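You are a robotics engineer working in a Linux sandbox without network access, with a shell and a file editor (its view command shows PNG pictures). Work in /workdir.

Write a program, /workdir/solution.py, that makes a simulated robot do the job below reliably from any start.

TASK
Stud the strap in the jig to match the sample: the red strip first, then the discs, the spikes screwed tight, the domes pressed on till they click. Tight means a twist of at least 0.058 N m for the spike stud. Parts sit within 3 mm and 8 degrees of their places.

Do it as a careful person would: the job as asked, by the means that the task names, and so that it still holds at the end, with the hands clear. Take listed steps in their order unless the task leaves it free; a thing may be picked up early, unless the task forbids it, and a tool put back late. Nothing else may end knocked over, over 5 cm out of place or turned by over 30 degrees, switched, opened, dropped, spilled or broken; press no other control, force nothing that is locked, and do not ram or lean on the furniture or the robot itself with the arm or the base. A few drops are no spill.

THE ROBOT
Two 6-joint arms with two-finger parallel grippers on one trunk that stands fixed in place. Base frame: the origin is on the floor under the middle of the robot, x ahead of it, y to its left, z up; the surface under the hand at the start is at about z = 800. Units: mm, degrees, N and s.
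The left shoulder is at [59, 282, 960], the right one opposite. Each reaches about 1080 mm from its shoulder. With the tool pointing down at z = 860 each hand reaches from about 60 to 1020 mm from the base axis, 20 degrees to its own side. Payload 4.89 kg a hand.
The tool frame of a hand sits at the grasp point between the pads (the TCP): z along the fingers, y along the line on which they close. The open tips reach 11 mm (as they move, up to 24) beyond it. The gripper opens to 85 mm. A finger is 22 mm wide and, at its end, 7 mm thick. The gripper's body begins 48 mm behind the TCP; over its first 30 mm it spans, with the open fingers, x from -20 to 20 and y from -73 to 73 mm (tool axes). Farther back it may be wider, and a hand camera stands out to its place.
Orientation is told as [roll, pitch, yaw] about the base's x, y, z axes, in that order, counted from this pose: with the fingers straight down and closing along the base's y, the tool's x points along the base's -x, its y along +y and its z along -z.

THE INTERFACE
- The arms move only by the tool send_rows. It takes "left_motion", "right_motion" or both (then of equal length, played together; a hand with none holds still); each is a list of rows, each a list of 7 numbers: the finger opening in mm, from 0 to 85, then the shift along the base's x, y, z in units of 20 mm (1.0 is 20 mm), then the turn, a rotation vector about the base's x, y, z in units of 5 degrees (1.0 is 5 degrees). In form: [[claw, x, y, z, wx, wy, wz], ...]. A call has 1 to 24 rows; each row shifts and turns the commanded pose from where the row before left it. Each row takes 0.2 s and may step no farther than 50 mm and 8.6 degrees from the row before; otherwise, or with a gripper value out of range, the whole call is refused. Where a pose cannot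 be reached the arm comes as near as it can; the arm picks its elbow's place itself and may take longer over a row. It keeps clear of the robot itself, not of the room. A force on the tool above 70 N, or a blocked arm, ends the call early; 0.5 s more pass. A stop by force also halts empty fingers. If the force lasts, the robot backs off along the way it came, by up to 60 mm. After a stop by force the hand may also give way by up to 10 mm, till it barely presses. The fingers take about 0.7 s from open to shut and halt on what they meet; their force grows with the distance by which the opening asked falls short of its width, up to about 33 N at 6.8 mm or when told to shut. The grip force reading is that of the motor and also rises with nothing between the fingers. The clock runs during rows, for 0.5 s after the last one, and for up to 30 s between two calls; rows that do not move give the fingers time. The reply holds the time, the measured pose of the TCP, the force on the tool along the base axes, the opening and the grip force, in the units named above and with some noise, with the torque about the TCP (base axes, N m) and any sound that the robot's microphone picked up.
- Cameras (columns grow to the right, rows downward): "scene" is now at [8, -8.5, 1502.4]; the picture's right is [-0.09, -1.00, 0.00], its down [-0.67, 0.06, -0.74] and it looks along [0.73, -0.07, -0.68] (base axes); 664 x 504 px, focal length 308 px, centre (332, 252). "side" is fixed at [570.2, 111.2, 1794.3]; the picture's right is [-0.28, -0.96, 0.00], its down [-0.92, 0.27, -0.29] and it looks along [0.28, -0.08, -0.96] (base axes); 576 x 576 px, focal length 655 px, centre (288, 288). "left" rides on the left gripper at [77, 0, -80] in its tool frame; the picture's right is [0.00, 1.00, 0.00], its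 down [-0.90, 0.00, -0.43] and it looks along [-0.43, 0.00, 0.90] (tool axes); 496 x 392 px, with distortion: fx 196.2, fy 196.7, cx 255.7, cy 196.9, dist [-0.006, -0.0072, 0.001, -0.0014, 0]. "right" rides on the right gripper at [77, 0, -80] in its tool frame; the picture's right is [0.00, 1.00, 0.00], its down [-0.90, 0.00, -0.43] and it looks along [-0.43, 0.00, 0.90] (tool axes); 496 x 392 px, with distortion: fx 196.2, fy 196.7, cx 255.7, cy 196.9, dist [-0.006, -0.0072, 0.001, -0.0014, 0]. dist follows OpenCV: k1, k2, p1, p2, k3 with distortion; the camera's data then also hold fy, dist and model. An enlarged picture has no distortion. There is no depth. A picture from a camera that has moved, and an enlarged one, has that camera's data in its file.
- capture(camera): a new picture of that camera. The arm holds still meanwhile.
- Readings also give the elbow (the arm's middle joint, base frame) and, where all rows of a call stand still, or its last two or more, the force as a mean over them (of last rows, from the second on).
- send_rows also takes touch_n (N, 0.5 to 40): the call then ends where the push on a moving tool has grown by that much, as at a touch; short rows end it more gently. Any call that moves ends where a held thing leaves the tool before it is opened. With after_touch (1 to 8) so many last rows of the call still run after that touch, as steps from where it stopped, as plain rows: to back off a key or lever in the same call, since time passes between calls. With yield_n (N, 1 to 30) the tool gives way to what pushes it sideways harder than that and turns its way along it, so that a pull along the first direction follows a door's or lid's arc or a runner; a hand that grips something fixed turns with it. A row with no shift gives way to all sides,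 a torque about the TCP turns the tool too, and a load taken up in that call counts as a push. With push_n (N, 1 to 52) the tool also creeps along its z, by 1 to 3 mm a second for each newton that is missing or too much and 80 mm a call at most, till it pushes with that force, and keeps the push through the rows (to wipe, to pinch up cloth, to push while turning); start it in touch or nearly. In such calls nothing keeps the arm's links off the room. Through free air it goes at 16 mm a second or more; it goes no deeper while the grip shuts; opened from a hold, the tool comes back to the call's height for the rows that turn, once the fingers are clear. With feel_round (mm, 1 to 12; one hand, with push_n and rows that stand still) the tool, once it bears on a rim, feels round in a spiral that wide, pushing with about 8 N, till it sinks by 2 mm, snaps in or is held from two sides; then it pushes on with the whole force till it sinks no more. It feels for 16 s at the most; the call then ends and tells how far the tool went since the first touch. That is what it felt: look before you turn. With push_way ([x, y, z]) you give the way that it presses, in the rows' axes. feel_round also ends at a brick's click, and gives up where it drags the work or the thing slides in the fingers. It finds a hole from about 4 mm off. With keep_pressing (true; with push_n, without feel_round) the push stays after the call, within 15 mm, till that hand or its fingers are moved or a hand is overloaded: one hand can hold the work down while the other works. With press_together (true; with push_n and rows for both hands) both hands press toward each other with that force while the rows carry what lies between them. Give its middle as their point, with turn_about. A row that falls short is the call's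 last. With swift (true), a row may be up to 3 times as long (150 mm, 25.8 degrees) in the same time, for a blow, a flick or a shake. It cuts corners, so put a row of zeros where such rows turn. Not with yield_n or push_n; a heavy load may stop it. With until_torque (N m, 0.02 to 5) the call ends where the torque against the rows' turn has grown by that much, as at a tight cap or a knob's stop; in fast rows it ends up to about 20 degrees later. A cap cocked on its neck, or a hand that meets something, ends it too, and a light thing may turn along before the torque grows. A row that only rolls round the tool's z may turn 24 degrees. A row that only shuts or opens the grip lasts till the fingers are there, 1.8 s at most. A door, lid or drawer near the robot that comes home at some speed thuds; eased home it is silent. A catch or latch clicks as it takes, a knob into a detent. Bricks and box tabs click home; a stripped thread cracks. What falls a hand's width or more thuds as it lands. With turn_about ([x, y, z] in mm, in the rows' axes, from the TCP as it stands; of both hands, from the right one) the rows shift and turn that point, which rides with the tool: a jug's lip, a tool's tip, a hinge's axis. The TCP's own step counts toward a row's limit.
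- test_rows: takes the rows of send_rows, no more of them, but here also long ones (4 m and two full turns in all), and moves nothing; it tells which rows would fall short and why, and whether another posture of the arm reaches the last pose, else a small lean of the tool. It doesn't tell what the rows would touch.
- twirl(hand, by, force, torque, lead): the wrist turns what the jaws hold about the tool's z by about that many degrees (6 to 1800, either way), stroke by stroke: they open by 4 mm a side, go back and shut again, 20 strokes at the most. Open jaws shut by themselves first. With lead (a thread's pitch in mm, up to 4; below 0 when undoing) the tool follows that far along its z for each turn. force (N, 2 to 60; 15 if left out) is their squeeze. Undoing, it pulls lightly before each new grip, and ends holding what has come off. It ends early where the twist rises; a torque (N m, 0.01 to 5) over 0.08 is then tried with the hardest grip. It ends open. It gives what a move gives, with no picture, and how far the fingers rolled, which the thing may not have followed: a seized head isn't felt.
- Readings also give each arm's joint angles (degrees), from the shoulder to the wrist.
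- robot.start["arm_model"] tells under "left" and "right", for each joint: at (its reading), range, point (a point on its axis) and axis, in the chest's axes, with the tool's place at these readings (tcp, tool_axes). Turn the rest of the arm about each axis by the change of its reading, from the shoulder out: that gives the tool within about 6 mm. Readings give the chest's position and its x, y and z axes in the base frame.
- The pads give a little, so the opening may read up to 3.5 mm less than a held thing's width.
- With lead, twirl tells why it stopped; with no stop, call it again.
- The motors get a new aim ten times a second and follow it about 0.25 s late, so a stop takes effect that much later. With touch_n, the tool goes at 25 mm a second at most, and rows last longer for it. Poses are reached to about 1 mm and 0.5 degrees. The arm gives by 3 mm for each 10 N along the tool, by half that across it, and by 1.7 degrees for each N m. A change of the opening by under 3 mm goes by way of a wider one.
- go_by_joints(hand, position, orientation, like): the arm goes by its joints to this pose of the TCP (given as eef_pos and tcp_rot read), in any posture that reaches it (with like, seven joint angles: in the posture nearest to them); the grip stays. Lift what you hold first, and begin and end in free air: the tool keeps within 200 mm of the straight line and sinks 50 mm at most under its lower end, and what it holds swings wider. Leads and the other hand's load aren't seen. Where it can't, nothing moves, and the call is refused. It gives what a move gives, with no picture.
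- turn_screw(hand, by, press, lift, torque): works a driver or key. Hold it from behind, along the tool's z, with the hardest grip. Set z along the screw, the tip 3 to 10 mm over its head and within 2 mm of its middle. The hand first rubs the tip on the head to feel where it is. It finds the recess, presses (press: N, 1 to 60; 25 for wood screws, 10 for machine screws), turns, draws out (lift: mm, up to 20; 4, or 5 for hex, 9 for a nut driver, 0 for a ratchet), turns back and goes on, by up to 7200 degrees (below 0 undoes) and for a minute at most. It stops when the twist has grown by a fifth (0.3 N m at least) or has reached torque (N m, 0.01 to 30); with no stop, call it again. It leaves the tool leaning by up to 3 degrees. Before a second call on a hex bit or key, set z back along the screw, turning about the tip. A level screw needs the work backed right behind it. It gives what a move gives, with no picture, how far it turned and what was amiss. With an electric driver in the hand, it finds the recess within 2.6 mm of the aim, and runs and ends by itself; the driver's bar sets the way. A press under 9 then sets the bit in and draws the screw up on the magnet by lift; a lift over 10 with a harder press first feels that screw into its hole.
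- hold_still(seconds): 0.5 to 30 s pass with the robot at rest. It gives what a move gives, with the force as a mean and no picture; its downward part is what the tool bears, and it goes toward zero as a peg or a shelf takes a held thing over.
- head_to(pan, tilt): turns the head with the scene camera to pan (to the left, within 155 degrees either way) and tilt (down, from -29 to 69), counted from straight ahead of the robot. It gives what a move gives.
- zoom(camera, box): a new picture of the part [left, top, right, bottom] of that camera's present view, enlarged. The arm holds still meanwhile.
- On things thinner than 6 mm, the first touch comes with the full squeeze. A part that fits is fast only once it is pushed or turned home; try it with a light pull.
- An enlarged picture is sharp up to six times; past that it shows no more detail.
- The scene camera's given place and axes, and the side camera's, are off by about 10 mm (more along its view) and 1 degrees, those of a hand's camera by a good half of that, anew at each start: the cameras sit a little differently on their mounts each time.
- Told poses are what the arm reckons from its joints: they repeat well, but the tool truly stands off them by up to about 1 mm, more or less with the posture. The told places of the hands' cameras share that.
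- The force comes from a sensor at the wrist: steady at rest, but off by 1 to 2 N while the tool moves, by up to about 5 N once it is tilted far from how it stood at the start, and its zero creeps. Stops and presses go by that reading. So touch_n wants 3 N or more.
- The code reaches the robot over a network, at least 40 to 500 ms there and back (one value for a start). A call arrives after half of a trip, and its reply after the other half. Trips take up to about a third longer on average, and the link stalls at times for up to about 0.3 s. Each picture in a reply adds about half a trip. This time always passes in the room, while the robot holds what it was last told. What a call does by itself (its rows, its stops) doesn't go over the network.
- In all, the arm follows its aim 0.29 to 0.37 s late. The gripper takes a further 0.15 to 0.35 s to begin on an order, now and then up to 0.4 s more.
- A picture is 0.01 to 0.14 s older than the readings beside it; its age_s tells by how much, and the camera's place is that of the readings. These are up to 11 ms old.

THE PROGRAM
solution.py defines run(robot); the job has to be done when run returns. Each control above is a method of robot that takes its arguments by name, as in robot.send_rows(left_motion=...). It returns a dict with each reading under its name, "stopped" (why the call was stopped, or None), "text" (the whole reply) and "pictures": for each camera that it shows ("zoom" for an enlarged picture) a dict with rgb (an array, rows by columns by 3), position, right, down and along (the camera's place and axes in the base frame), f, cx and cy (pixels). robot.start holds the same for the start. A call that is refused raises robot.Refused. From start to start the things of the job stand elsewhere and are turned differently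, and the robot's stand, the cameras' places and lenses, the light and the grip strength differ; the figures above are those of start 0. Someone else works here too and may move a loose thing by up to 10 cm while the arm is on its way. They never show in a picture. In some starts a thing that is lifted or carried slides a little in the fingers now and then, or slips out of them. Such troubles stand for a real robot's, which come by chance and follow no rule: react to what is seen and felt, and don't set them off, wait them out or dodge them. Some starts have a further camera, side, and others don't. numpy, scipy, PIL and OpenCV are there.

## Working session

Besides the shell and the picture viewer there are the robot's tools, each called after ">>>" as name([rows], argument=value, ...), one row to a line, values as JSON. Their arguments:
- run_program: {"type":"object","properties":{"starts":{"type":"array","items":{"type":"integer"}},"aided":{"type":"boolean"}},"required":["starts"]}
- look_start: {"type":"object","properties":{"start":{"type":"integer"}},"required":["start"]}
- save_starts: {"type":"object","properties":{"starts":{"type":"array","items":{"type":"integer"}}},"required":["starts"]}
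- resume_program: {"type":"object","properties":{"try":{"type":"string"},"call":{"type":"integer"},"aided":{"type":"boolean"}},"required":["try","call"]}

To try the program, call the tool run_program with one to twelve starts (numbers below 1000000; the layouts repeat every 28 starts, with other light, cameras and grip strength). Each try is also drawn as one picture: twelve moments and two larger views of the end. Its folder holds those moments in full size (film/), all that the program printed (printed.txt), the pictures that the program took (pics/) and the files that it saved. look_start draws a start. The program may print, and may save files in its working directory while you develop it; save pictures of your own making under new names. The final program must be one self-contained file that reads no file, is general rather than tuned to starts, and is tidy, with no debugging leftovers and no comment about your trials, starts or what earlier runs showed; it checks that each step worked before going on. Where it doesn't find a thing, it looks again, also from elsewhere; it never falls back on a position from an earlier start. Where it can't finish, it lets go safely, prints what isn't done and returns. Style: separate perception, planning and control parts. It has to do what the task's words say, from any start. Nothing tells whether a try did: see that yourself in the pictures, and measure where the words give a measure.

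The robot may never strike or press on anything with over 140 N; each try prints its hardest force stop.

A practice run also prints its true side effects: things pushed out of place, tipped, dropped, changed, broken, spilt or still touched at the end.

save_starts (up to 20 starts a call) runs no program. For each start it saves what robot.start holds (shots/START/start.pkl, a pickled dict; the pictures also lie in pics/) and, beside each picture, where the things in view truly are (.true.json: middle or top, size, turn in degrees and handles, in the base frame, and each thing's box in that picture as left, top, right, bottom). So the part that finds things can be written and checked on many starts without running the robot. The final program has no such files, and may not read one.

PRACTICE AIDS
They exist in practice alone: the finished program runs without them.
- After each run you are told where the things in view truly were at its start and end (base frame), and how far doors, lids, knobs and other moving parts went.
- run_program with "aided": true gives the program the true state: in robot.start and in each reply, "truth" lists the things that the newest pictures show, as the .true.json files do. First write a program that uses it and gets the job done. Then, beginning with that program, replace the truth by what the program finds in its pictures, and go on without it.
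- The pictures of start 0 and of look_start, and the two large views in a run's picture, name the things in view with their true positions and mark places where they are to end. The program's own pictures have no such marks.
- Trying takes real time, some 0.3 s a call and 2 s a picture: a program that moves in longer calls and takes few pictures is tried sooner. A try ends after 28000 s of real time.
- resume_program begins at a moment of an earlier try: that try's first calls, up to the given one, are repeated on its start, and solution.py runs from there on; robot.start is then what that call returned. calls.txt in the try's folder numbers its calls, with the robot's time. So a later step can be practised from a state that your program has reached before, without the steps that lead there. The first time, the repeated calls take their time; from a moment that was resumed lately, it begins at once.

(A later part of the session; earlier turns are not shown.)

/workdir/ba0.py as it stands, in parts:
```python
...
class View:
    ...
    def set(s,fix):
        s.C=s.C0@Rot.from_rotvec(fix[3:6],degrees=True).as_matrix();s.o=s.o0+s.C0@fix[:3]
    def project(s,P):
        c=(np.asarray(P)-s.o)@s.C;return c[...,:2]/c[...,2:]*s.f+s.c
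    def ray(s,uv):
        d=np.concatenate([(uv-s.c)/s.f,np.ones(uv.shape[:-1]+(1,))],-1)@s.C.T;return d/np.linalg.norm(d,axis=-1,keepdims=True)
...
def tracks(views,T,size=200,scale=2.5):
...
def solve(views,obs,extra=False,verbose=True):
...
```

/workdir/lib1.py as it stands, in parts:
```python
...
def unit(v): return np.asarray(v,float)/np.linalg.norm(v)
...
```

>>> run_program(starts=[3,4,6,11,17,19,21,22], aided=true)

```text
start 3: the program ran to its end; ended at 182 s after 134 calls; force stops 0; side effects: none; picture: runs/010_start3/film.png
truly, at the start (base frame, mm): red leather strip middle [535.0, 90.0, 818.0], turned -90.0 degrees; brass concho disc middle [575.0, 290.0, 819.0], turned 90.0 degrees; teal concho disc middle [575.0, 350.0, 819.0], turned 90.0 degrees; teal concho disc middle [650.0, 290.0, 819.0], turned 90.0 degrees; brass concho disc middle [650.0, 350.0, 819.0], turned 90.0 degrees; spike stud middle [686.0, -128.0, 822.0], turned -163.0 degrees; spike stud middle [692.0, -180.0, 822.0], turned -44.0 degrees; spike stud middle [589.0, -90.0, 822.0], turned 110.0 degrees; spike stud middle [630.0, -210.0, 822.0], turned 135.0 degrees; dome stud middle [592.0, -245.0, 808.0], turned -20.0 degrees; dome stud middle [745.0, -204.0, 807.0], turned -91.0 degrees; dome stud middle [600.0, -176.0, 816.0], turned 160.0 degrees; waist strap middle [615.0, 90.0, 817.0], turned -90.0 degrees; studding board middle [615.0, 90.0, 810.0], turned -90.0 degrees; sample card middle [695.0, 90.0, 828.0], turned -90.0 degrees; iron pattern weight middle [540.0, 450.0, 824.0], turned 90.0 degrees
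truly, at the end (base frame, mm): red leather strip middle [535.0, 90.0, 818.0], turned -90.0 degrees; brass concho disc middle [575.0, 290.0, 819.0], turned 90.0 degrees; teal concho disc middle [575.0, 350.0, 819.0], turned 90.0 degrees; teal concho disc middle [650.0, 290.0, 819.0], turned 90.0 degrees; brass concho disc middle [650.0, 350.0, 819.0], turned 90.0 degrees; spike stud middle [686.0, -128.0, 822.0], turned -163.0 degrees; spike stud middle [692.0, -180.0, 822.0], turned -44.0 degrees; spike stud middle [589.0, -90.0, 822.0], turned 110.0 degrees; spike stud middle [630.0, -210.0, 822.0], turned 135.0 degrees; dome stud middle [592.0, -245.0, 808.0], turned -20.0 degrees; dome stud middle [745.0, -204.0, 807.0], turned -91.0 degrees; dome stud middle [600.0, -176.0, 816.0], turned 160.0 degrees; iron pattern weight middle [540.0, 450.0, 824.0], turned 90.0 degrees; blank pattern card middle [525.0, -417.0, 801.0], turned 100.0 degrees; pen pot middle [550.0, 590.0, 849.0], turned 90.0 degrees; iron pattern weight middle [615.0, 495.0, 824.0], turned 90.0 degrees

start 4: the program ran to its end; ended at 184 s after 132 calls; force stops 0; side effects: none; picture: runs/010_start4/film.png
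truly, at the start (base frame, mm): red leather strip middle [915.0, -140.0, 818.0], turned 90.0 degrees; brass concho disc middle [875.0, -340.0, 819.0], turned -90.0 degrees; teal concho disc middle [875.0, -400.0, 819.0], turned -90.0 degrees; teal concho disc middle [800.0, -340.0, 819.0], turned -90.0 degrees; brass concho disc middle [800.0, -400.0, 819.0], turned -90.0 degrees; spike stud middle [753.0, 199.0, 814.0], turned -88.0 degrees; spike stud middle [809.0, 96.0, 822.0], turned -109.0 degrees; spike stud middle [788.0, 182.0, 813.0], turned -33.0 degrees; spike stud middle [905.0, 42.0, 822.0], turned 18.0 degrees; dome stud middle [886.0, 74.0, 816.0], turned -38.0 degrees; dome stud middle [916.0, 107.0, 816.0], turned 111.0 degrees; dome stud middle [832.0, 195.0, 807.0], turned 3.0 degrees; tape measure middle [576.0, 197.0, 808.0], its own corners [[522.0, 455.0, 812.0], [644.0, -166.0, 816.0], [644.0, -165.0, 800.0], [522.0, 444.0, 800.0]], 50% lying open; pencil middle [550.0, -380.0, 804.0], turned -22.0 degrees; eraser middle [600.0, -500.0, 806.0], turned -40.0 degrees; jacket picture sheet middle [446.0, 297.0, 800.0], its own corners [[302.0, 351.0, 800.0], [375.0, 159.0, 800.0], [590.0, 242.0, 800.0], [517.0, 434.0, 800.0]], 100% lying open
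truly, at the end (base frame, mm): red leather strip middle [915.0, -140.0, 818.0], turned 90.0 degrees; brass concho disc middle [875.0, -340.0, 819.0], turned -90.0 degrees; teal concho disc middle [875.0, -400.0, 819.0], turned -90.0 degrees; teal concho disc middle [800.0, -340.0, 819.0], turned -90.0 degrees; brass concho disc middle [800.0, -400.0, 819.0], turned -90.0 degrees; spike stud middle [753.0, 199.0, 814.0], turned -88.0 degrees; spike stud middle [809.0, 96.0, 822.0], turned -109.0 degrees; spike stud middle [788.0, 182.0, 813.0], turned -33.0 degrees; spike stud middle [905.0, 42.0, 822.0], turned 18.0 degrees; dome stud middle [886.0, 74.0, 816.0], turned -38.0 degrees; dome stud middle [916.0, 107.0, 816.0], turned 111.0 degrees; dome stud middle [832.0, 195.0, 807.0], turned 3.0 degrees; foil wrapped pen middle [541.0, 462.0, 805.0], turned -8.0 degrees; pencil middle [550.0, -380.0, 804.0], turned -22.0 degrees; amber ballpoint pen middle [544.0, 472.0, 804.0], turned -7.0 degrees; waist tab pattern middle [605.0, 372.0, 803.0], turned -90.0 degrees
UNREACHABLE left [768.21134053 -80.91232218 901.32083955] [26.98777879 76.30105937  0.          0.         61.45003092 92.13290956
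 -7.98967428] -30.794142217688545

start 6: the program ran to its end; ended at 179 s after 134 calls; force stops 0; side effects: none; picture: runs/010_start6/film.png
truly, at the start (base frame, mm): red leather strip middle [915.0, 60.0, 818.0], turned 90.0 degrees; brass concho disc middle [875.0, -140.0, 819.0], turned -90.0 degrees; teal concho disc middle [875.0, -200.0, 819.0], turned -90.0 degrees; teal concho disc middle [800.0, -140.0, 819.0], turned -90.0 degrees; brass concho disc middle [800.0, -200.0, 819.0], turned -90.0 degrees; spike stud middle [687.0, 350.0, 805.0], turned 91.0 degrees; spike stud middle [912.0, 412.0, 814.0], turned -176.0 degrees; spike stud middle [745.0, 381.0, 813.0], turned 86.0 degrees; spike stud middle [687.0, 289.0, 805.0], turned 83.0 degrees; dome stud middle [774.0, 350.0, 816.0], turned 103.0 degrees; dome stud middle [755.0, 316.0, 816.0], turned -101.0 degrees; dome stud middle [927.0, 386.0, 807.0], turned 108.0 degrees; tape measure middle [576.0, 397.0, 808.0], its own corners [[521.0, 655.0, 812.0], [644.0, 34.0, 816.0], [644.0, 35.0, 800.0], [522.0, 644.0, 800.0]], 50% lying open; pocket flap pattern middle [590.0, 529.0, 804.0], turned -90.0 degrees; jacket picture sheet middle [446.0, 497.0, 800.0], its own corners [[302.0, 551.0, 800.0], [375.0, 359.0, 800.0], [590.0, 443.0, 800.0], [517.0, 634.0, 800.0]], 100% lying open; pencil middle [550.0, -180.0, 804.0], turned -22.0 degrees
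truly, at the end (base frame, mm): red leather strip middle [915.0, 60.0, 818.0], turned 90.0 degrees; brass concho disc middle [875.0, -140.0, 819.0], turned -90.0 degrees; teal concho disc middle [875.0, -200.0, 819.0], turned -90.0 degrees; teal concho disc middle [800.0, -140.0, 819.0], turned -90.0 degrees; brass concho disc middle [800.0, -200.0, 819.0], turned -90.0 degrees; spike stud middle [687.0, 350.0, 805.0], turned 91.0 degrees; spike stud middle [912.0, 412.0, 814.0], turned -176.0 degrees; spike stud middle [745.0, 381.0, 813.0], turned 86.0 degrees; spike stud middle [687.0, 289.0, 805.0], turned 83.0 degrees; dome stud middle [774.0, 350.0, 816.0], turned 103.0 degrees; dome stud middle [755.0, 316.0, 816.0], turned -101.0 degrees; dome stud middle [927.0, 386.0, 807.0], turned 108.0 degrees; tape measure middle [576.0, 397.0, 808.0], its own corners [[521.0, 655.0, 812.0], [644.0, 34.0, 816.0], [644.0, 35.0, 800.0], [522.0, 644.0, 800.0]], 50% lying open; capped marker middle [420.0, -380.0, 810.0], turned -28.0 degrees; large cream card middle [427.0, -385.0, 800.0], turned -90.0 degrees; pattern ticket middle [590.0, -410.0, 801.0], turned -99.0 degrees

start 11: the program ran to its end; ended at 170 s after 132 calls; force stops 0; side effects: none; picture: runs/010_start11/film.png
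truly, at the start (base frame, mm): red leather strip middle [965.0, 60.0, 818.0], turned 90.0 degrees; brass concho disc middle [925.0, -140.0, 819.0], turned -90.0 degrees; teal concho disc middle [925.0, -200.0, 819.0], turned -90.0 degrees; teal concho disc middle [850.0, -140.0, 819.0], turned -90.0 degrees; brass concho disc middle [850.0, -200.0, 819.0], turned -90.0 degrees; spike stud middle [906.0, 233.0, 822.0], turned -109.0 degrees; spike stud middle [798.0, 395.0, 805.0], turned -175.0 degrees; spike stud middle [864.0, 316.0, 822.0], turned -134.0 degrees; spike stud middle [908.0, 386.0, 806.0], turned -8.0 degrees; dome stud middle [923.0, 307.0, 816.0], turned 105.0 degrees; dome stud middle [812.0, 441.0, 808.0], turned -151.0 degrees; dome stud middle [975.0, 208.0, 816.0], turned -118.0 degrees; tape measure middle [626.0, 397.0, 808.0], its own corners [[571.0, 655.0, 812.0], [694.0, 34.0, 816.0], [694.0, 35.0, 800.0], [572.0, 644.0, 800.0]], 50% lying open; jacket picture sheet middle [496.0, 497.0, 800.0], its own corners [[352.0, 551.0, 800.0], [425.0, 359.0, 800.0], [640.0, 443.0, 800.0], [567.0, 634.0, 800.0]], 100% lying open; pocket flap pattern middle [640.0, 529.0, 804.0], turned -90.0 degrees; pencil middle [600.0, -180.0, 804.0], turned -22.0 degrees
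truly, at the end (base frame, mm): red leather strip middle [965.0, 60.0, 818.0], turned 90.0 degrees; brass concho disc middle [925.0, -140.0, 819.0], turned -90.0 degrees; teal concho disc middle [925.0, -200.0, 819.0], turned -90.0 degrees; teal concho disc middle [850.0, -140.0, 819.0], turned -90.0 degrees; brass concho disc middle [850.0, -200.0, 819.0], turned -90.0 degrees; spike stud middle [906.0, 233.0, 822.0], turned -109.0 degrees; spike stud middle [798.0, 395.0, 805.0], turned -175.0 degrees; spike stud middle [864.0, 316.0, 822.0], turned -134.0 degrees; spike stud middle [908.0, 386.0, 806.0], turned -8.0 degrees; dome stud middle [923.0, 307.0, 816.0], turned 105.0 degrees; dome stud middle [812.0, 441.0, 808.0], turned -151.0 degrees; dome stud middle [975.0, 208.0, 816.0], turned -118.0 degrees; capped marker middle [470.0, -380.0, 810.0], turned -28.0 degrees; large cream card middle [477.0, -385.0, 800.0], turned -90.0 degrees; small cream card middle [467.0, -377.0, 801.0], turned -90.0 degrees; jacket picture sheet middle [496.0, 497.0, 800.0], its own corners [[352.0, 551.0, 800.0], [425.0, 359.0, 800.0], [640.0, 443.0, 800.0], [567.0, 634.0, 800.0]], 100% lying open
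UNREACHABLE right [822.32860624  -4.63283772 901.89346001] [20.31538755 76.26645443  0.          0.         61.4166569  92.14165507
 -8.02268013] -31.53166502557383

start 17: the program ran to its end; ended at 176 s after 134 calls; force stops 0; side effects: none; picture: runs/010_start17/film.png
truly, at the start (base frame, mm): red leather strip middle [485.0, 40.0, 818.0], turned -90.0 degrees; brass concho disc middle [525.0, 240.0, 819.0], turned 90.0 degrees; teal concho disc middle [525.0, 300.0, 819.0], turned 90.0 degrees; teal concho disc middle [600.0, 240.0, 819.0], turned 90.0 degrees; brass concho disc middle [600.0, 300.0, 819.0], turned 90.0 degrees; spike stud middle [543.0, -254.0, 822.0], turned -73.0 degrees; spike stud middle [510.0, -288.0, 806.0], turned -174.0 degrees; spike stud middle [641.0, -210.0, 822.0], turned -152.0 degrees; spike stud middle [589.0, -274.0, 813.0], turned 33.0 degrees; dome stud middle [717.0, -206.0, 807.0], turned -92.0 degrees; dome stud middle [452.0, -264.0, 816.0], turned 154.0 degrees; dome stud middle [505.0, -174.0, 816.0], turned 72.0 degrees; rubber stamp middle [680.0, 410.0, 839.0], turned 115.0 degrees; iron pattern weight middle [565.0, 445.0, 824.0], turned 90.0 degrees; iron pattern weight middle [490.0, 400.0, 824.0], turned 90.0 degrees; eraser middle [800.0, 400.0, 806.0], turned 140.0 degrees
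truly, at the end (base frame, mm): red leather strip middle [485.0, 40.0, 818.0], turned -90.0 degrees; brass concho disc middle [525.0, 240.0, 819.0], turned 90.0 degrees; teal concho disc middle [525.0, 300.0, 819.0], turned 90.0 degrees; teal concho disc middle [600.0, 240.0, 819.0], turned 90.0 degrees; brass concho disc middle [600.0, 300.0, 819.0], turned 90.0 degrees; spike stud middle [543.0, -254.0, 822.0], turned -73.0 degrees; spike stud middle [510.0, -288.0, 806.0], turned -174.0 degrees; spike stud middle [641.0, -210.0, 822.0], turned -152.0 degrees; spike stud middle [589.0, -274.0, 813.0], turned 33.0 degrees; dome stud middle [717.0, -206.0, 807.0], turned -92.0 degrees; dome stud middle [452.0, -264.0, 816.0], turned 154.0 degrees; dome stud middle [505.0, -174.0, 816.0], turned 72.0 degrees; iron pattern weight middle [490.0, 400.0, 824.0], turned 90.0 degrees; pen pot middle [500.0, 540.0, 849.0], turned 90.0 degrees; iron pattern weight middle [565.0, 445.0, 824.0], turned 90.0 degrees; blank pattern card middle [562.0, -465.0, 801.0], turned 90.0 degrees

start 19: the program ran to its end; ended at 215 s after 134 calls; force stops 0; side effects: none; picture: runs/010_start19/film.png
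truly, at the start (base frame, mm): red leather strip middle [915.0, 60.0, 818.0], turned 90.0 degrees; brass concho disc middle [875.0, -140.0, 819.0], turned -90.0 degrees; teal concho disc middle [875.0, -200.0, 819.0], turned -90.0 degrees; teal concho disc middle [800.0, -140.0, 819.0], turned -90.0 degrees; brass concho disc middle [800.0, -200.0, 819.0], turned -90.0 degrees; spike stud middle [882.0, 228.0, 822.0], turned -2.0 degrees; spike stud middle [674.0, 339.0, 813.0], turned 84.0 degrees; spike stud middle [880.0, 146.0, 822.0], turned 173.0 degrees; spike stud middle [848.0, 261.0, 822.0], turned -68.0 degrees; dome stud middle [901.0, 348.0, 816.0], turned -89.0 degrees; dome stud middle [888.0, 392.0, 807.0], turned 103.0 degrees; dome stud middle [936.0, 337.0, 816.0], turned -107.0 degrees; tape measure middle [576.0, 397.0, 808.0], its own corners [[521.0, 655.0, 812.0], [644.0, 34.0, 816.0], [644.0, 35.0, 800.0], [522.0, 644.0, 800.0]], 50% lying open; pocket flap pattern middle [590.0, 529.0, 804.0], turned -90.0 degrees; pocket facing pattern middle [608.0, 571.0, 802.0], turned -90.0 degrees; waist tab pattern middle [605.0, 572.0, 803.0], turned -90.0 degrees
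truly, at the end (base frame, mm): red leather strip middle [915.0, 60.0, 818.0], turned 90.0 degrees; brass concho disc middle [875.0, -140.0, 819.0], turned -90.0 degrees; teal concho disc middle [875.0, -200.0, 819.0], turned -90.0 degrees; teal concho disc middle [800.0, -140.0, 819.0], turned -90.0 degrees; brass concho disc middle [800.0, -200.0, 819.0], turned -90.0 degrees; spike stud middle [882.0, 228.0, 822.0], turned -2.0 degrees; spike stud middle [674.0, 339.0, 813.0], turned 84.0 degrees; spike stud middle [880.0, 146.0, 822.0], turned 173.0 degrees; spike stud middle [848.0, 261.0, 822.0], turned -68.0 degrees; dome stud middle [901.0, 348.0, 816.0], turned -89.0 degrees; dome stud middle [888.0, 392.0, 807.0], turned 103.0 degrees; dome stud middle [936.0, 337.0, 816.0], turned -107.0 degrees; capped marker middle [420.0, -380.0, 810.0], turned -28.0 degrees; tape measure middle [576.0, 397.0, 808.0], its own corners [[521.0, 655.0, 812.0], [644.0, 34.0, 816.0], [644.0, 35.0, 800.0], [522.0, 644.0, 800.0]], 50% lying open; large cream card middle [427.0, -385.0, 800.0], turned -90.0 degrees; pattern ticket middle [590.0, -410.0, 801.0], turned -99.0 degrees

start 21: the program ran to its end; ended at 169 s after 134 calls; force stops 0; side effects: none; picture: runs/010_start21/film.png
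truly, at the start (base frame, mm): red leather strip middle [915.0, 10.0, 818.0], turned 90.0 degrees; brass concho disc middle [875.0, -190.0, 819.0], turned -90.0 degrees; teal concho disc middle [875.0, -250.0, 819.0], turned -90.0 degrees; teal concho disc middle [800.0, -190.0, 819.0], turned -90.0 degrees; brass concho disc middle [800.0, -250.0, 819.0], turned -90.0 degrees; spike stud middle [799.0, 337.0, 813.0], turned -115.0 degrees; spike stud middle [933.0, 261.0, 822.0], turned -93.0 degrees; spike stud middle [934.0, 159.0, 822.0], turned 104.0 degrees; spike stud middle [751.0, 302.0, 822.0], turned 136.0 degrees; dome stud middle [938.0, 393.0, 808.0], turned -162.0 degrees; dome stud middle [860.0, 239.0, 816.0], turned -104.0 degrees; dome stud middle [945.0, 333.0, 807.0], turned -66.0 degrees; tape measure middle [576.0, 347.0, 808.0], its own corners [[522.0, 605.0, 812.0], [644.0, -16.0, 816.0], [644.0, -15.0, 800.0], [522.0, 594.0, 800.0]], 50% lying open; pencil middle [550.0, -230.0, 804.0], turned -22.0 degrees; jacket picture sheet middle [446.0, 447.0, 800.0], its own corners [[302.0, 501.0, 800.0], [375.0, 309.0, 800.0], [590.0, 392.0, 800.0], [517.0, 584.0, 800.0]], 100% lying open; white armhole pattern middle [365.0, 147.0, 800.0], turned -90.0 degrees
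truly, at the end (base frame, mm): red leather strip middle [915.0, 10.0, 818.0], turned 90.0 degrees; brass concho disc middle [875.0, -190.0, 819.0], turned -90.0 degrees; teal concho disc middle [875.0, -250.0, 819.0], turned -90.0 degrees; teal concho disc middle [800.0, -190.0, 819.0], turned -90.0 degrees; brass concho disc middle [800.0, -250.0, 819.0], turned -90.0 degrees; spike stud middle [799.0, 337.0, 813.0], turned -115.0 degrees; spike stud middle [933.0, 261.0, 822.0], turned -93.0 degrees; spike stud middle [934.0, 159.0, 822.0], turned 104.0 degrees; spike stud middle [751.0, 302.0, 822.0], turned 136.0 degrees; dome stud middle [938.0, 393.0, 808.0], turned -162.0 degrees; dome stud middle [860.0, 239.0, 816.0], turned -104.0 degrees; dome stud middle [945.0, 333.0, 807.0], turned -66.0 degrees; capped marker middle [420.0, -430.0, 810.0], turned -28.0 degrees; jacket picture sheet middle [446.0, 447.0, 800.0], its own corners [[302.0, 501.0, 800.0], [375.0, 309.0, 800.0], [590.0, 392.0, 800.0], [517.0, 584.0, 800.0]], 100% lying open; large cream card middle [427.0, -435.0, 800.0], turned -90.0 degrees; small cream card middle [417.0, -428.0, 801.0], turned -90.0 degrees

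start 22: the program ran to its end; ended at 166 s after 134 calls; force stops 0; side effects: none; picture: runs/010_start22/film.png
truly, at the start (base frame, mm): red leather strip middle [915.0, 10.0, 818.0], turned 90.0 degrees; brass concho disc middle [875.0, -190.0, 819.0], turned -90.0 degrees; teal concho disc middle [875.0, -250.0, 819.0], turned -90.0 degrees; teal concho disc middle [800.0, -190.0, 819.0], turned -90.0 degrees; brass concho disc middle [800.0, -250.0, 819.0], turned -90.0 degrees; spike stud middle [831.0, 224.0, 822.0], turned -166.0 degrees; spike stud middle [791.0, 182.0, 822.0], turned -115.0 degrees; spike stud middle [882.0, 214.0, 822.0], turned 145.0 degrees; spike stud middle [808.0, 403.0, 814.0], turned -101.0 degrees; dome stud middle [890.0, 165.0, 816.0], turned 168.0 degrees; dome stud middle [758.0, 343.0, 807.0], turned 18.0 degrees; dome stud middle [728.0, 304.0, 816.0], turned 68.0 degrees; tape measure middle [576.0, 347.0, 808.0], its own corners [[522.0, 605.0, 812.0], [644.0, -16.0, 816.0], [644.0, -15.0, 800.0], [522.0, 594.0, 800.0]], 50% lying open; pocket flap pattern middle [591.0, 479.0, 804.0], turned -90.0 degrees; pencil middle [550.0, -230.0, 804.0], turned -22.0 degrees; pocket facing pattern middle [608.0, 521.0, 802.0], turned -90.0 degrees
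truly, at the end (base frame, mm): red leather strip middle [915.0, 10.0, 818.0], turned 90.0 degrees; brass concho disc middle [875.0, -190.0, 819.0], turned -90.0 degrees; teal concho disc middle [875.0, -250.0, 819.0], turned -90.0 degrees; teal concho disc middle [800.0, -190.0, 819.0], turned -90.0 degrees; brass concho disc middle [800.0, -250.0, 819.0], turned -90.0 degrees; spike stud middle [831.0, 224.0, 822.0], turned -166.0 degrees; spike stud middle [791.0, 182.0, 822.0], turned -115.0 degrees; spike stud middle [882.0, 214.0, 822.0], turned 145.0 degrees; spike stud middle [808.0, 403.0, 814.0], turned -101.0 degrees; dome stud middle [890.0, 165.0, 816.0], turned 168.0 degrees; dome stud middle [758.0, 343.0, 807.0], turned 18.0 degrees; dome stud middle [760.0, 224.0, 816.0], turned 77.0 degrees; capped marker middle [420.0, -430.0, 810.0], turned -28.0 degrees; jacket picture sheet middle [446.0, 447.0, 800.0], its own corners [[302.0, 501.0, 800.0], [375.0, 309.0, 800.0], [590.0, 392.0, 800.0], [517.0, 584.0, 800.0]], 100% lying open; large cream card middle [427.0, -435.0, 800.0], turned -90.0 degrees; small cream card middle [417.0, -428.0, 801.0], turned -90.0 degrees
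```

```bash
cd /workdir; cat > prep.py <<'EOF'
from ba0 import *
import os
for f in sys.argv[1:]:
    D=pickle.load(open(f+'/shots.pkl','rb'));D['fix']={}
    for k in('left','right'):
        ps=[p for p in D['shots'] if p['side']==k and p['tag']=='cal'];vs=[View(p) for p in ps]
        obs,ims=tracks(vs,ps[0]['target']-[0,0,4])
        x,P=solve(vs,obs,verbose=False);D['fix'][k]=x;print(f,k,len(P),obs.shape[1],x,np.median(P[P[:,2]<804,2]).round(2))
    os.makedirs('data',exist_ok=True);pickle.dump(D,open('data/%s.pkl'%f.split('start')[1],'wb'))
EOF
python3 prep.py runs/010_start*
cat > t1.py <<'EOF'
from ba0 import *
rows=[]
for s in (4,6,11,19,21,22):
    D=pickle.load(open(f'data/{s}.pkl','rb'))
    ims=[cv2.resize(p['rgb'][24:364,78:418],(170,170),interpolation=cv2.INTER_AREA) for p in D['shots'] if 'stud' in p['tag']]
    rows.append(np.hstack(ims[0::3]+ims[2::3][:3]))
cv2.imwrite('v/a.png',np.vstack(rows)[...,::-1])
EOF
python3 t1.py
```

```text
runs/010_start11 left 30 114 [ 4.619  0.251  9.531  0.171  0.502 -0.719] 800.33
runs/010_start11 right 140 144 [ 0.426  4.279 -6.967 -0.302 -0.241  0.581] 800.39
runs/010_start17 left 121 152 [-1.033  4.754 -1.279  0.426  0.997 -0.075] 800.18
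runs/010_start17 right 111 138 [ 0.517  3.079  5.757  0.309 -0.54   0.006] 800.58
runs/010_start19 left 134 144 [ 0.479  2.892 -6.182 -0.122 -0.246 -0.409] 800.03
runs/010_start19 right 144 147 [  0.582  -4.625 -10.536   0.227  -0.21   -0.131] 800.78
runs/010_start21 left 122 126 [ 2.058  0.17   1.305  0.285  0.056 -0.655] 800.53
runs/010_start21 right 113 146 [-0.388  4.886  1.821  0.601  0.159  0.351] 800.63
runs/010_start22 left 118 139 [ 0.084  1.342  0.53  -0.271 -0.5   -0.843] 800.11
runs/010_start22 right 103 159 [ 0.201 -3.28  -2.236 -0.298  0.274  0.749] 800.94
runs/010_start3 left 128 130 [ 4.537  3.79   3.589 -0.351 -0.086  0.399] 800.21
runs/010_start3 right 134 138 [ 3.641 10.347  4.228 -0.113  0.351 -0.111] 800.52
runs/010_start4 left 105 114 [ 2.68  -3.921 -2.087 -0.517 -0.564  0.377] 800.1
runs/010_start4 right 100 109 [ 1.526 -2.841  4.232  0.379 -0.123  0.73 ] 800.61
runs/010_start6 left 104 111 [ 6.329 -4.876  6.397  0.352 -0.138 -0.288] 801.45
runs/010_start6 right 115 155 [ 1.739  1.052 -2.401 -0.187 -0.42   0.318] 800.29
```

View /workdir/v/a.png

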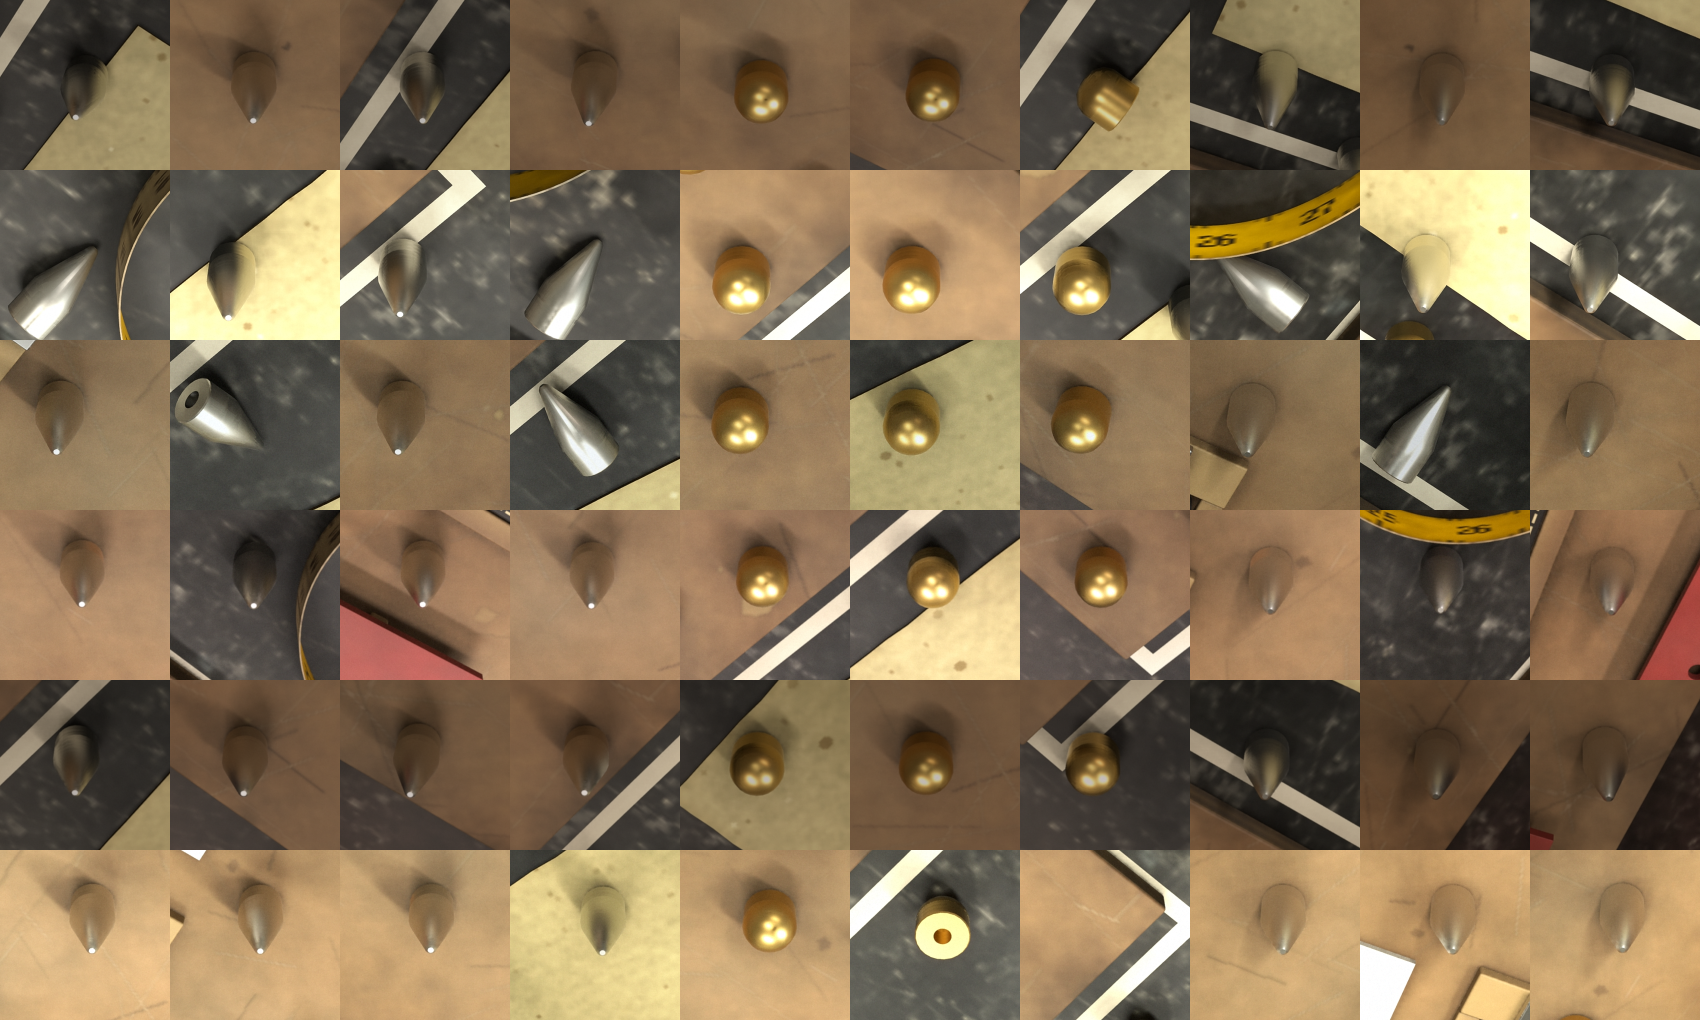

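```bash
cd /workdir; cat > t2.py <<'EOF'
from ba0 import *
for f,k in(('runs/006_start0','right'),('runs/010_start11','left'),('runs/010_start22','right'),('runs/010_start6','left'),('runs/010_start19','right')):
    D=pickle.load(open(f+'/shots.pkl','rb'))
    ps=[p for p in D['shots'] if p['side']==k and p['tag']=='cal'];vs=[View(p) for p in ps]
    obs,ims=tracks(vs,ps[0]['target']-[0,0,4]);w=np.isfinite(obs[...,0]).astype(float);o=np.nan_to_num(obs)
    def res(x):
        for i,v in enumerate(vs):
            d=x[6+6*i:12+6*i];p=ps[i];v.set(x[:6])
            dR=p['R']@Rot.from_rotvec(d[3:],degrees=True).as_matrix()@p['R'].T
            v.C=dR@v.C;v.o=p['tcp']+dR@(v.o-p['tcp'])+d[:3]
        Dd=np.array([v.ray(u) for v,u in zip(vs,o)]);O=np.array([v.o for v in vs])
        M=(np.eye(3)-Dd[...,:,None]*Dd[...,None,:])*w[...,None,None]
        P=np.linalg.solve(M.sum(0)+1e-9*np.eye(3),np.einsum('vnij,vj->ni',M,O)[...,None])[...,0]
        return np.r_[((np.array([v.project(P) for v in vs])-o)*w[...,None]).ravel(),x[6:]*np.tile([1,1,1,3,3,3],len(vs))*.5]
    r=least_squares(res,np.zeros(6+6*len(vs)),loss='soft_l1',f_scale=.3);x=r.x
    print(f,k,x[:6],'rms',np.sqrt((r.fun**2).sum()/w.sum()).round(3))
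    for p,d in zip(ps,x[6:].reshape(-1,6)): print('   ',d.round(2),p['joints'],p['age_s'])
EOF
python3 t2.py
cat > t1.py <<'EOF'
from ba0 import *
ims=[]
for s,i,j in((11,3,0),(11,1,1),(3,5,1),(22,5,1),(17,1,1),(17,4,1)):
    D=pickle.load(open(f'data/{s}.pkl','rb'))
    p=[p for p in D['shots'] if 'stud' in p['tag']][3*i+j]
    v=View(p,D['fix'][p['side']]);T=p['target'].copy()
    d=unit(T-v.o);r=unit(np.cross(d,Z));u=np.cross(r,d);S=14;N=480
    a,b=np.meshgrid((np.arange(N)-N/2)/S,(N/2-np.arange(N))/S)
    uv=v.project(T+a[...,None]*r+b[...,None]*u).astype(np.float32)
    im=cv2.remap(v.rgb,uv[...,0],uv[...,1],cv2.INTER_CUBIC);im=(255*(im/255.)**.7).astype(np.uint8);ims.append(im);print(s,T,d)
cv2.imwrite('v/a.png',np.vstack([np.hstack(ims[:3]),np.hstack(ims[3:])])[...,::-1])
EOF
python3 t1.py
```

```text
runs/006_start0 right [ 0.31  -0.234 -0.661 -0.002 -0.351  0.059] rms 0.562
    [ 0.05  0.04 -0.25 -0.05  0.02  0.03] [13.6, 41.2, 0.0, 65.3, 106.5, 90.1, -9.7] 0.035
    [ 0.17 -0.28  0.09 -0.02  0.05  0.01] [12.6, 36.6, 0.0, 74.7, 111.4, 90.0, 33.9] 0.029
    [0.06 0.15 0.11 0.04 0.01 0.  ] [12.0, 36.3, 0.0, 76.7, 113.1, 89.9, 78.4] 0.047
    [ 0.   -0.16 -0.63  0.04 -0.03 -0.07] [21.4, 27.5, 0.0, 97.6, 143.7, 106.7, 40.2] 0.051
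    [ 0.05 -0.11 -0.27 -0.01 -0.01 -0.06] [10.1, 22.4, 0.0, 107.5, 154.4, 84.4, -12.1] 0.036
    [-0.04 -0.01  0.34 -0.01 -0.05 -0.03] [1.2, 25.8, 0.0, 97.9, 134.1, 67.2, -65.1] 0.03
    [0.02 0.05 0.2  0.03 0.   0.03] [13.8, 36.2, 0.0, 76.8, 113.1, 90.0, -99.6] 0.035
    [-0.03  0.15 -0.03 -0.    0.    0.  ] [13.4, 36.6, 0.0, 74.7, 111.2, 89.9, -55.3] 0.029
    [-0.11  0.09  0.18 -0.02 -0.02  0.07] [14.4, 54.2, 0.0, 42.8, 82.1, 92.4, -8.7] 0.027
    [-0.17  0.06  0.1   0.    0.03  0.02] [12.1, 27.1, 0.0, 84.3, 111.3, 90.1, -11.4] 0.022
runs/010_start11 left [ 6.025  0.555  6.48   0.136  0.091 -0.59 ] rms 1.373
    [ 0.28 -0.18 -0.06 -0.    0.   -0.05] [11.1, 47.1, 0.0, 54.7, 101.9, 90.0, -9.7] 0.089
    [-0.02  0.01  0.06  0.05  0.02  0.02] [11.5, 42.0, 0.0, 66.7, 108.8, 89.9, -79.2] 0.072
    [-0.29  0.14 -0.   -0.07 -0.02 -0.  ] [-0.4, 30.3, 0.0, 90.5, 131.6, 67.4, -64.0] 0.078
    [ 0.2   0.16 -0.11 -0.01  0.01 -0.01] [7.9, 26.7, 0.0, 100.5, 151.8, 84.4, -11.7] 0.064
    [ 0.09  0.4  -0.26 -0.05  0.01 -0.01] [18.6, 31.8, 0.0, 90.5, 141.4, 107.0, 40.1] 0.082
    [-0.26 -0.19  0.28  0.01 -0.02  0.02] [9.8, 41.9, 0.0, 66.8, 108.8, 90.0, 59.0] 0.082
    [-0.02 -0.33  0.11  0.06  0.    0.05] [11.9, 63.7, 0.0, 24.4, 73.2, 92.0, -8.5] 0.075
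runs/010_start22 right [-0.193 -2.784 -4.07  -0.202  0.438  0.245] rms 0.154
    [ 0.07 -0.09  0.1  -0.02 -0.08  0.26] [17.3, 44.3, 0.0, 59.9, 104.2, 90.1, -9.8] 0.129
    [ 0.08  0.11  0.13 -0.01 -0.02 -0.07] [15.9, 39.7, 0.0, 70.8, 110.4, 90.0, 59.0] 0.1
    [-0.02 -0.2  -0.24 -0.01  0.05 -0.03] [24.9, 29.7, 0.0, 93.8, 142.6, 106.9, 40.0] 0.116
    [-0.09 -0.15  0.    0.02  0.04 -0.04] [14.1, 24.8, 0.0, 103.6, 153.0, 84.7, -11.9] 0.122
    [-0.21  0.27  0.13  0.    0.07  0.02] [5.4, 28.4, 0.0, 93.6, 132.6, 66.9, -64.8] 0.127
    [ 0.2  -0.1  -0.    0.02 -0.09 -0.09] [17.7, 39.8, 0.0, 70.4, 110.1, 89.9, -79.4] 0.11
    [-0.02  0.18 -0.15 -0.    0.02  0.04] [18.1, 58.9, 0.0, 33.7, 77.6, 92.3, -8.8] 0.13
runs/010_start6 left [ 6.888 -5.425  6.523  0.208 -0.322 -0.115] rms 0.459
    [ 0.06  0.06  0.14  0.04  0.07 -0.05] [12.0, 40.4, 0.0, 66.8, 106.9, 90.2, -10.1] 0.107
    [-0.04  0.13  0.05  0.01  0.03  0.02] [12.4, 35.9, 0.0, 77.4, 113.5, 90.1, -79.7] 0.099
    [ 0.07 -0.1  -0.08 -0.02 -0.02  0.03] [-0.5, 25.0, 0.0, 98.9, 134.2, 66.9, -65.5] 0.122
    [-0.01 -0.07  0.04  0.03 -0.07 -0.01] [8.3, 21.7, 0.0, 108.1, 154.0, 84.3, -12.7] 0.098
    [-0.08  0.03 -0.1  -0.03 -0.   -0.01] [19.6, 26.5, 0.0, 99.1, 144.8, 106.6, 39.9] 0.102
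    [-0.01  0.1  -0.19 -0.03 -0.02  0.02] [10.3, 35.8, 0.0, 77.5, 113.4, 89.9, 58.3] 0.092
    [ 0.02 -0.14  0.14 -0.    0.02  0.  ] [12.8, 52.9, 0.0, 45.2, 83.2, 92.5, -9.0] 0.093
runs/010_start19 right [  0.479  -4.417 -11.162   0.265  -0.169  -0.178] rms 1.541
    [ 0.07  0.01 -0.03 -0.03 -0.01  0.01] [20.9, 48.3, 0.0, 52.9, 101.1, 90.1, -9.5] 0.036
    [-0.02  0.02 -0.05  0.06 -0.    0.02] [19.6, 43.1, 0.0, 64.8, 108.0, 90.1, 59.5] 0.041
    [ 0.03  0.07 -0.23 -0.01  0.02 -0.02] [28.2, 32.7, 0.0, 89.1, 140.6, 106.8, 40.0] 0.043
    [-0.04 -0.06  0.09 -0.04 -0.   -0.01] [17.9, 27.6, 0.0, 99.2, 151.4, 84.8, -11.3] 0.028
    [ 0.08  0.03  0.07  0.01  0.   -0.02] [9.6, 31.1, 0.0, 89.4, 131.5, 67.4, -63.5] 0.027
    [-0.13  0.01  0.08  0.03  0.02 -0.01] [21.3, 43.0, 0.0, 64.9, 108.0, 90.1, -79.0] 0.042
    [ 0.01 -0.07  0.06 -0.03 -0.02  0.03] [21.7, 66.4, 0.0, 19.0, 70.6, 92.2, -8.5] 0.041
11 [908. 386. 806.] [ 0.359  0.341 -0.869]
11 [798. 395. 805.] [ 0.499 -0.05  -0.865]
3 [ 745. -204.  807.] [ 0.442  0.113 -0.89 ]
22 [758. 343. 807.] [ 0.486 -0.059 -0.872]
17 [ 510. -288.  806.] [ 0.465  0.134 -0.875]
17 [ 717. -206.  807.] [ 0.459  0.144 -0.877]
```

View /workdir/v/a.png

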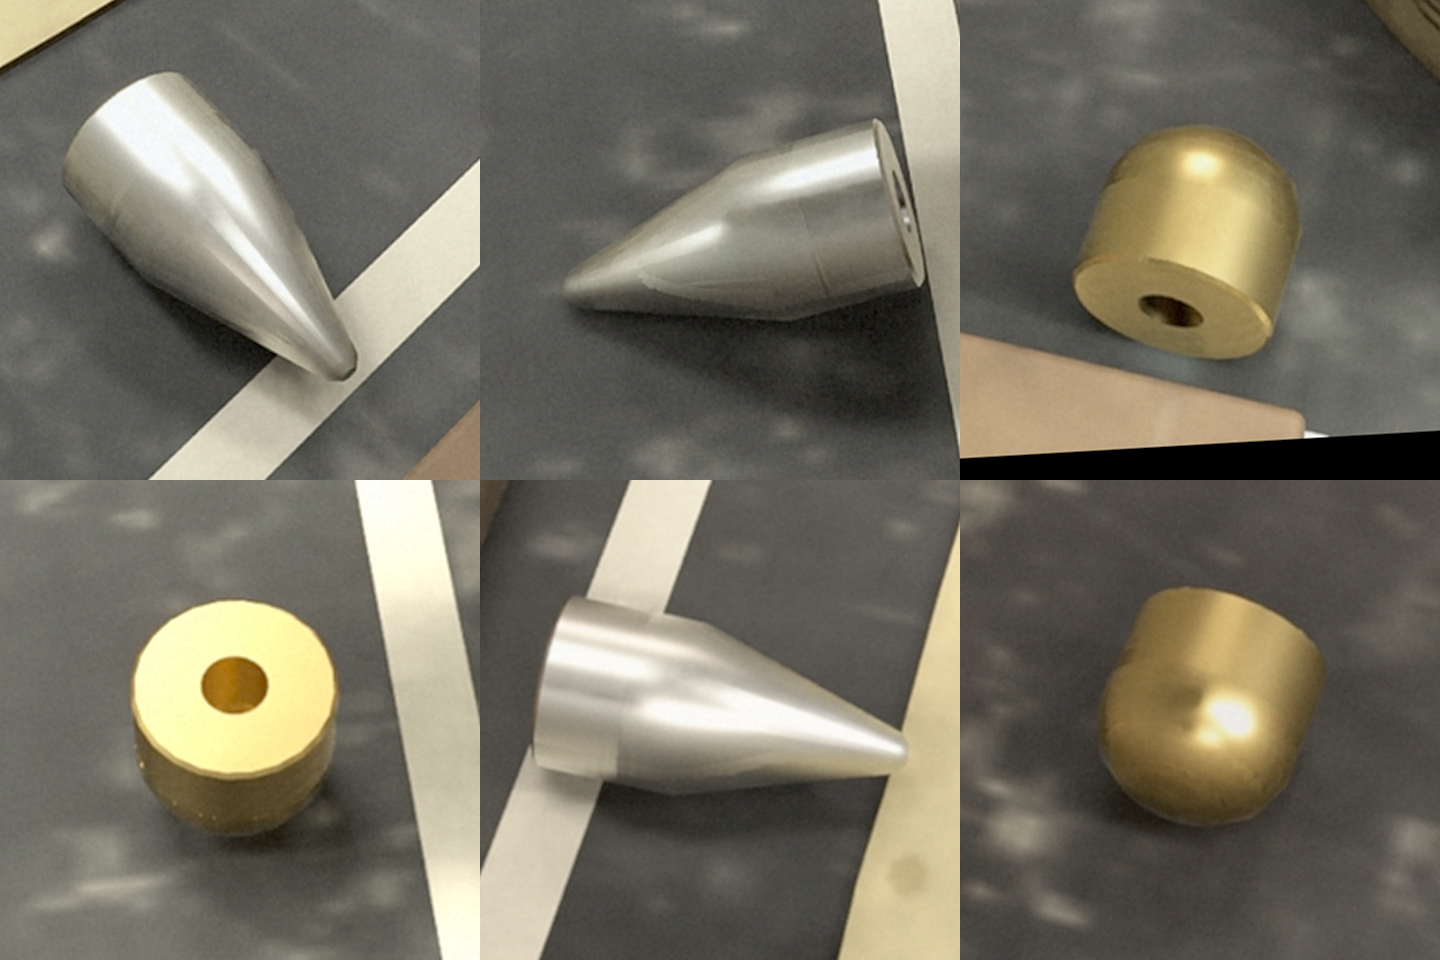

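```bash
cd /workdir; ls . data; cat > t1.py <<'EOF'
from ba0 import *
rows=[]
for s in (3,4,19,21):
    D=pickle.load(open(f'data/{s}.pkl','rb'))
    P=lambda t:[p for p in D['shots'] if t in p['tag']]
    ims=[cv2.resize(p['rgb'][24:364,78:418],(235,235),interpolation=cv2.INTER_AREA) for p in P('concho')[::2]+P('post')[1:3]]
    ims+=[cv2.resize(p['rgb'],(300,235),interpolation=cv2.INTER_AREA) for p in P('strip')[:1]+P('survey')[3:4]]
    rows.append(np.hstack(ims))
cv2.imwrite('v/a.png',np.vstack(rows)[...,::-1])
EOF
python3 t1.py
```

```text
.:
__pycache__
all_truth.txt
ba0.py
data
kin0.py
lib0.py
lib1.py
mont.py
pics
prep.py
runs
shots
solution.py
start0
t1.py
t2.py
v

data:
11.pkl
17.pkl
19.pkl
21.pkl
22.pkl
3.pkl
4.pkl
6.pkl
```

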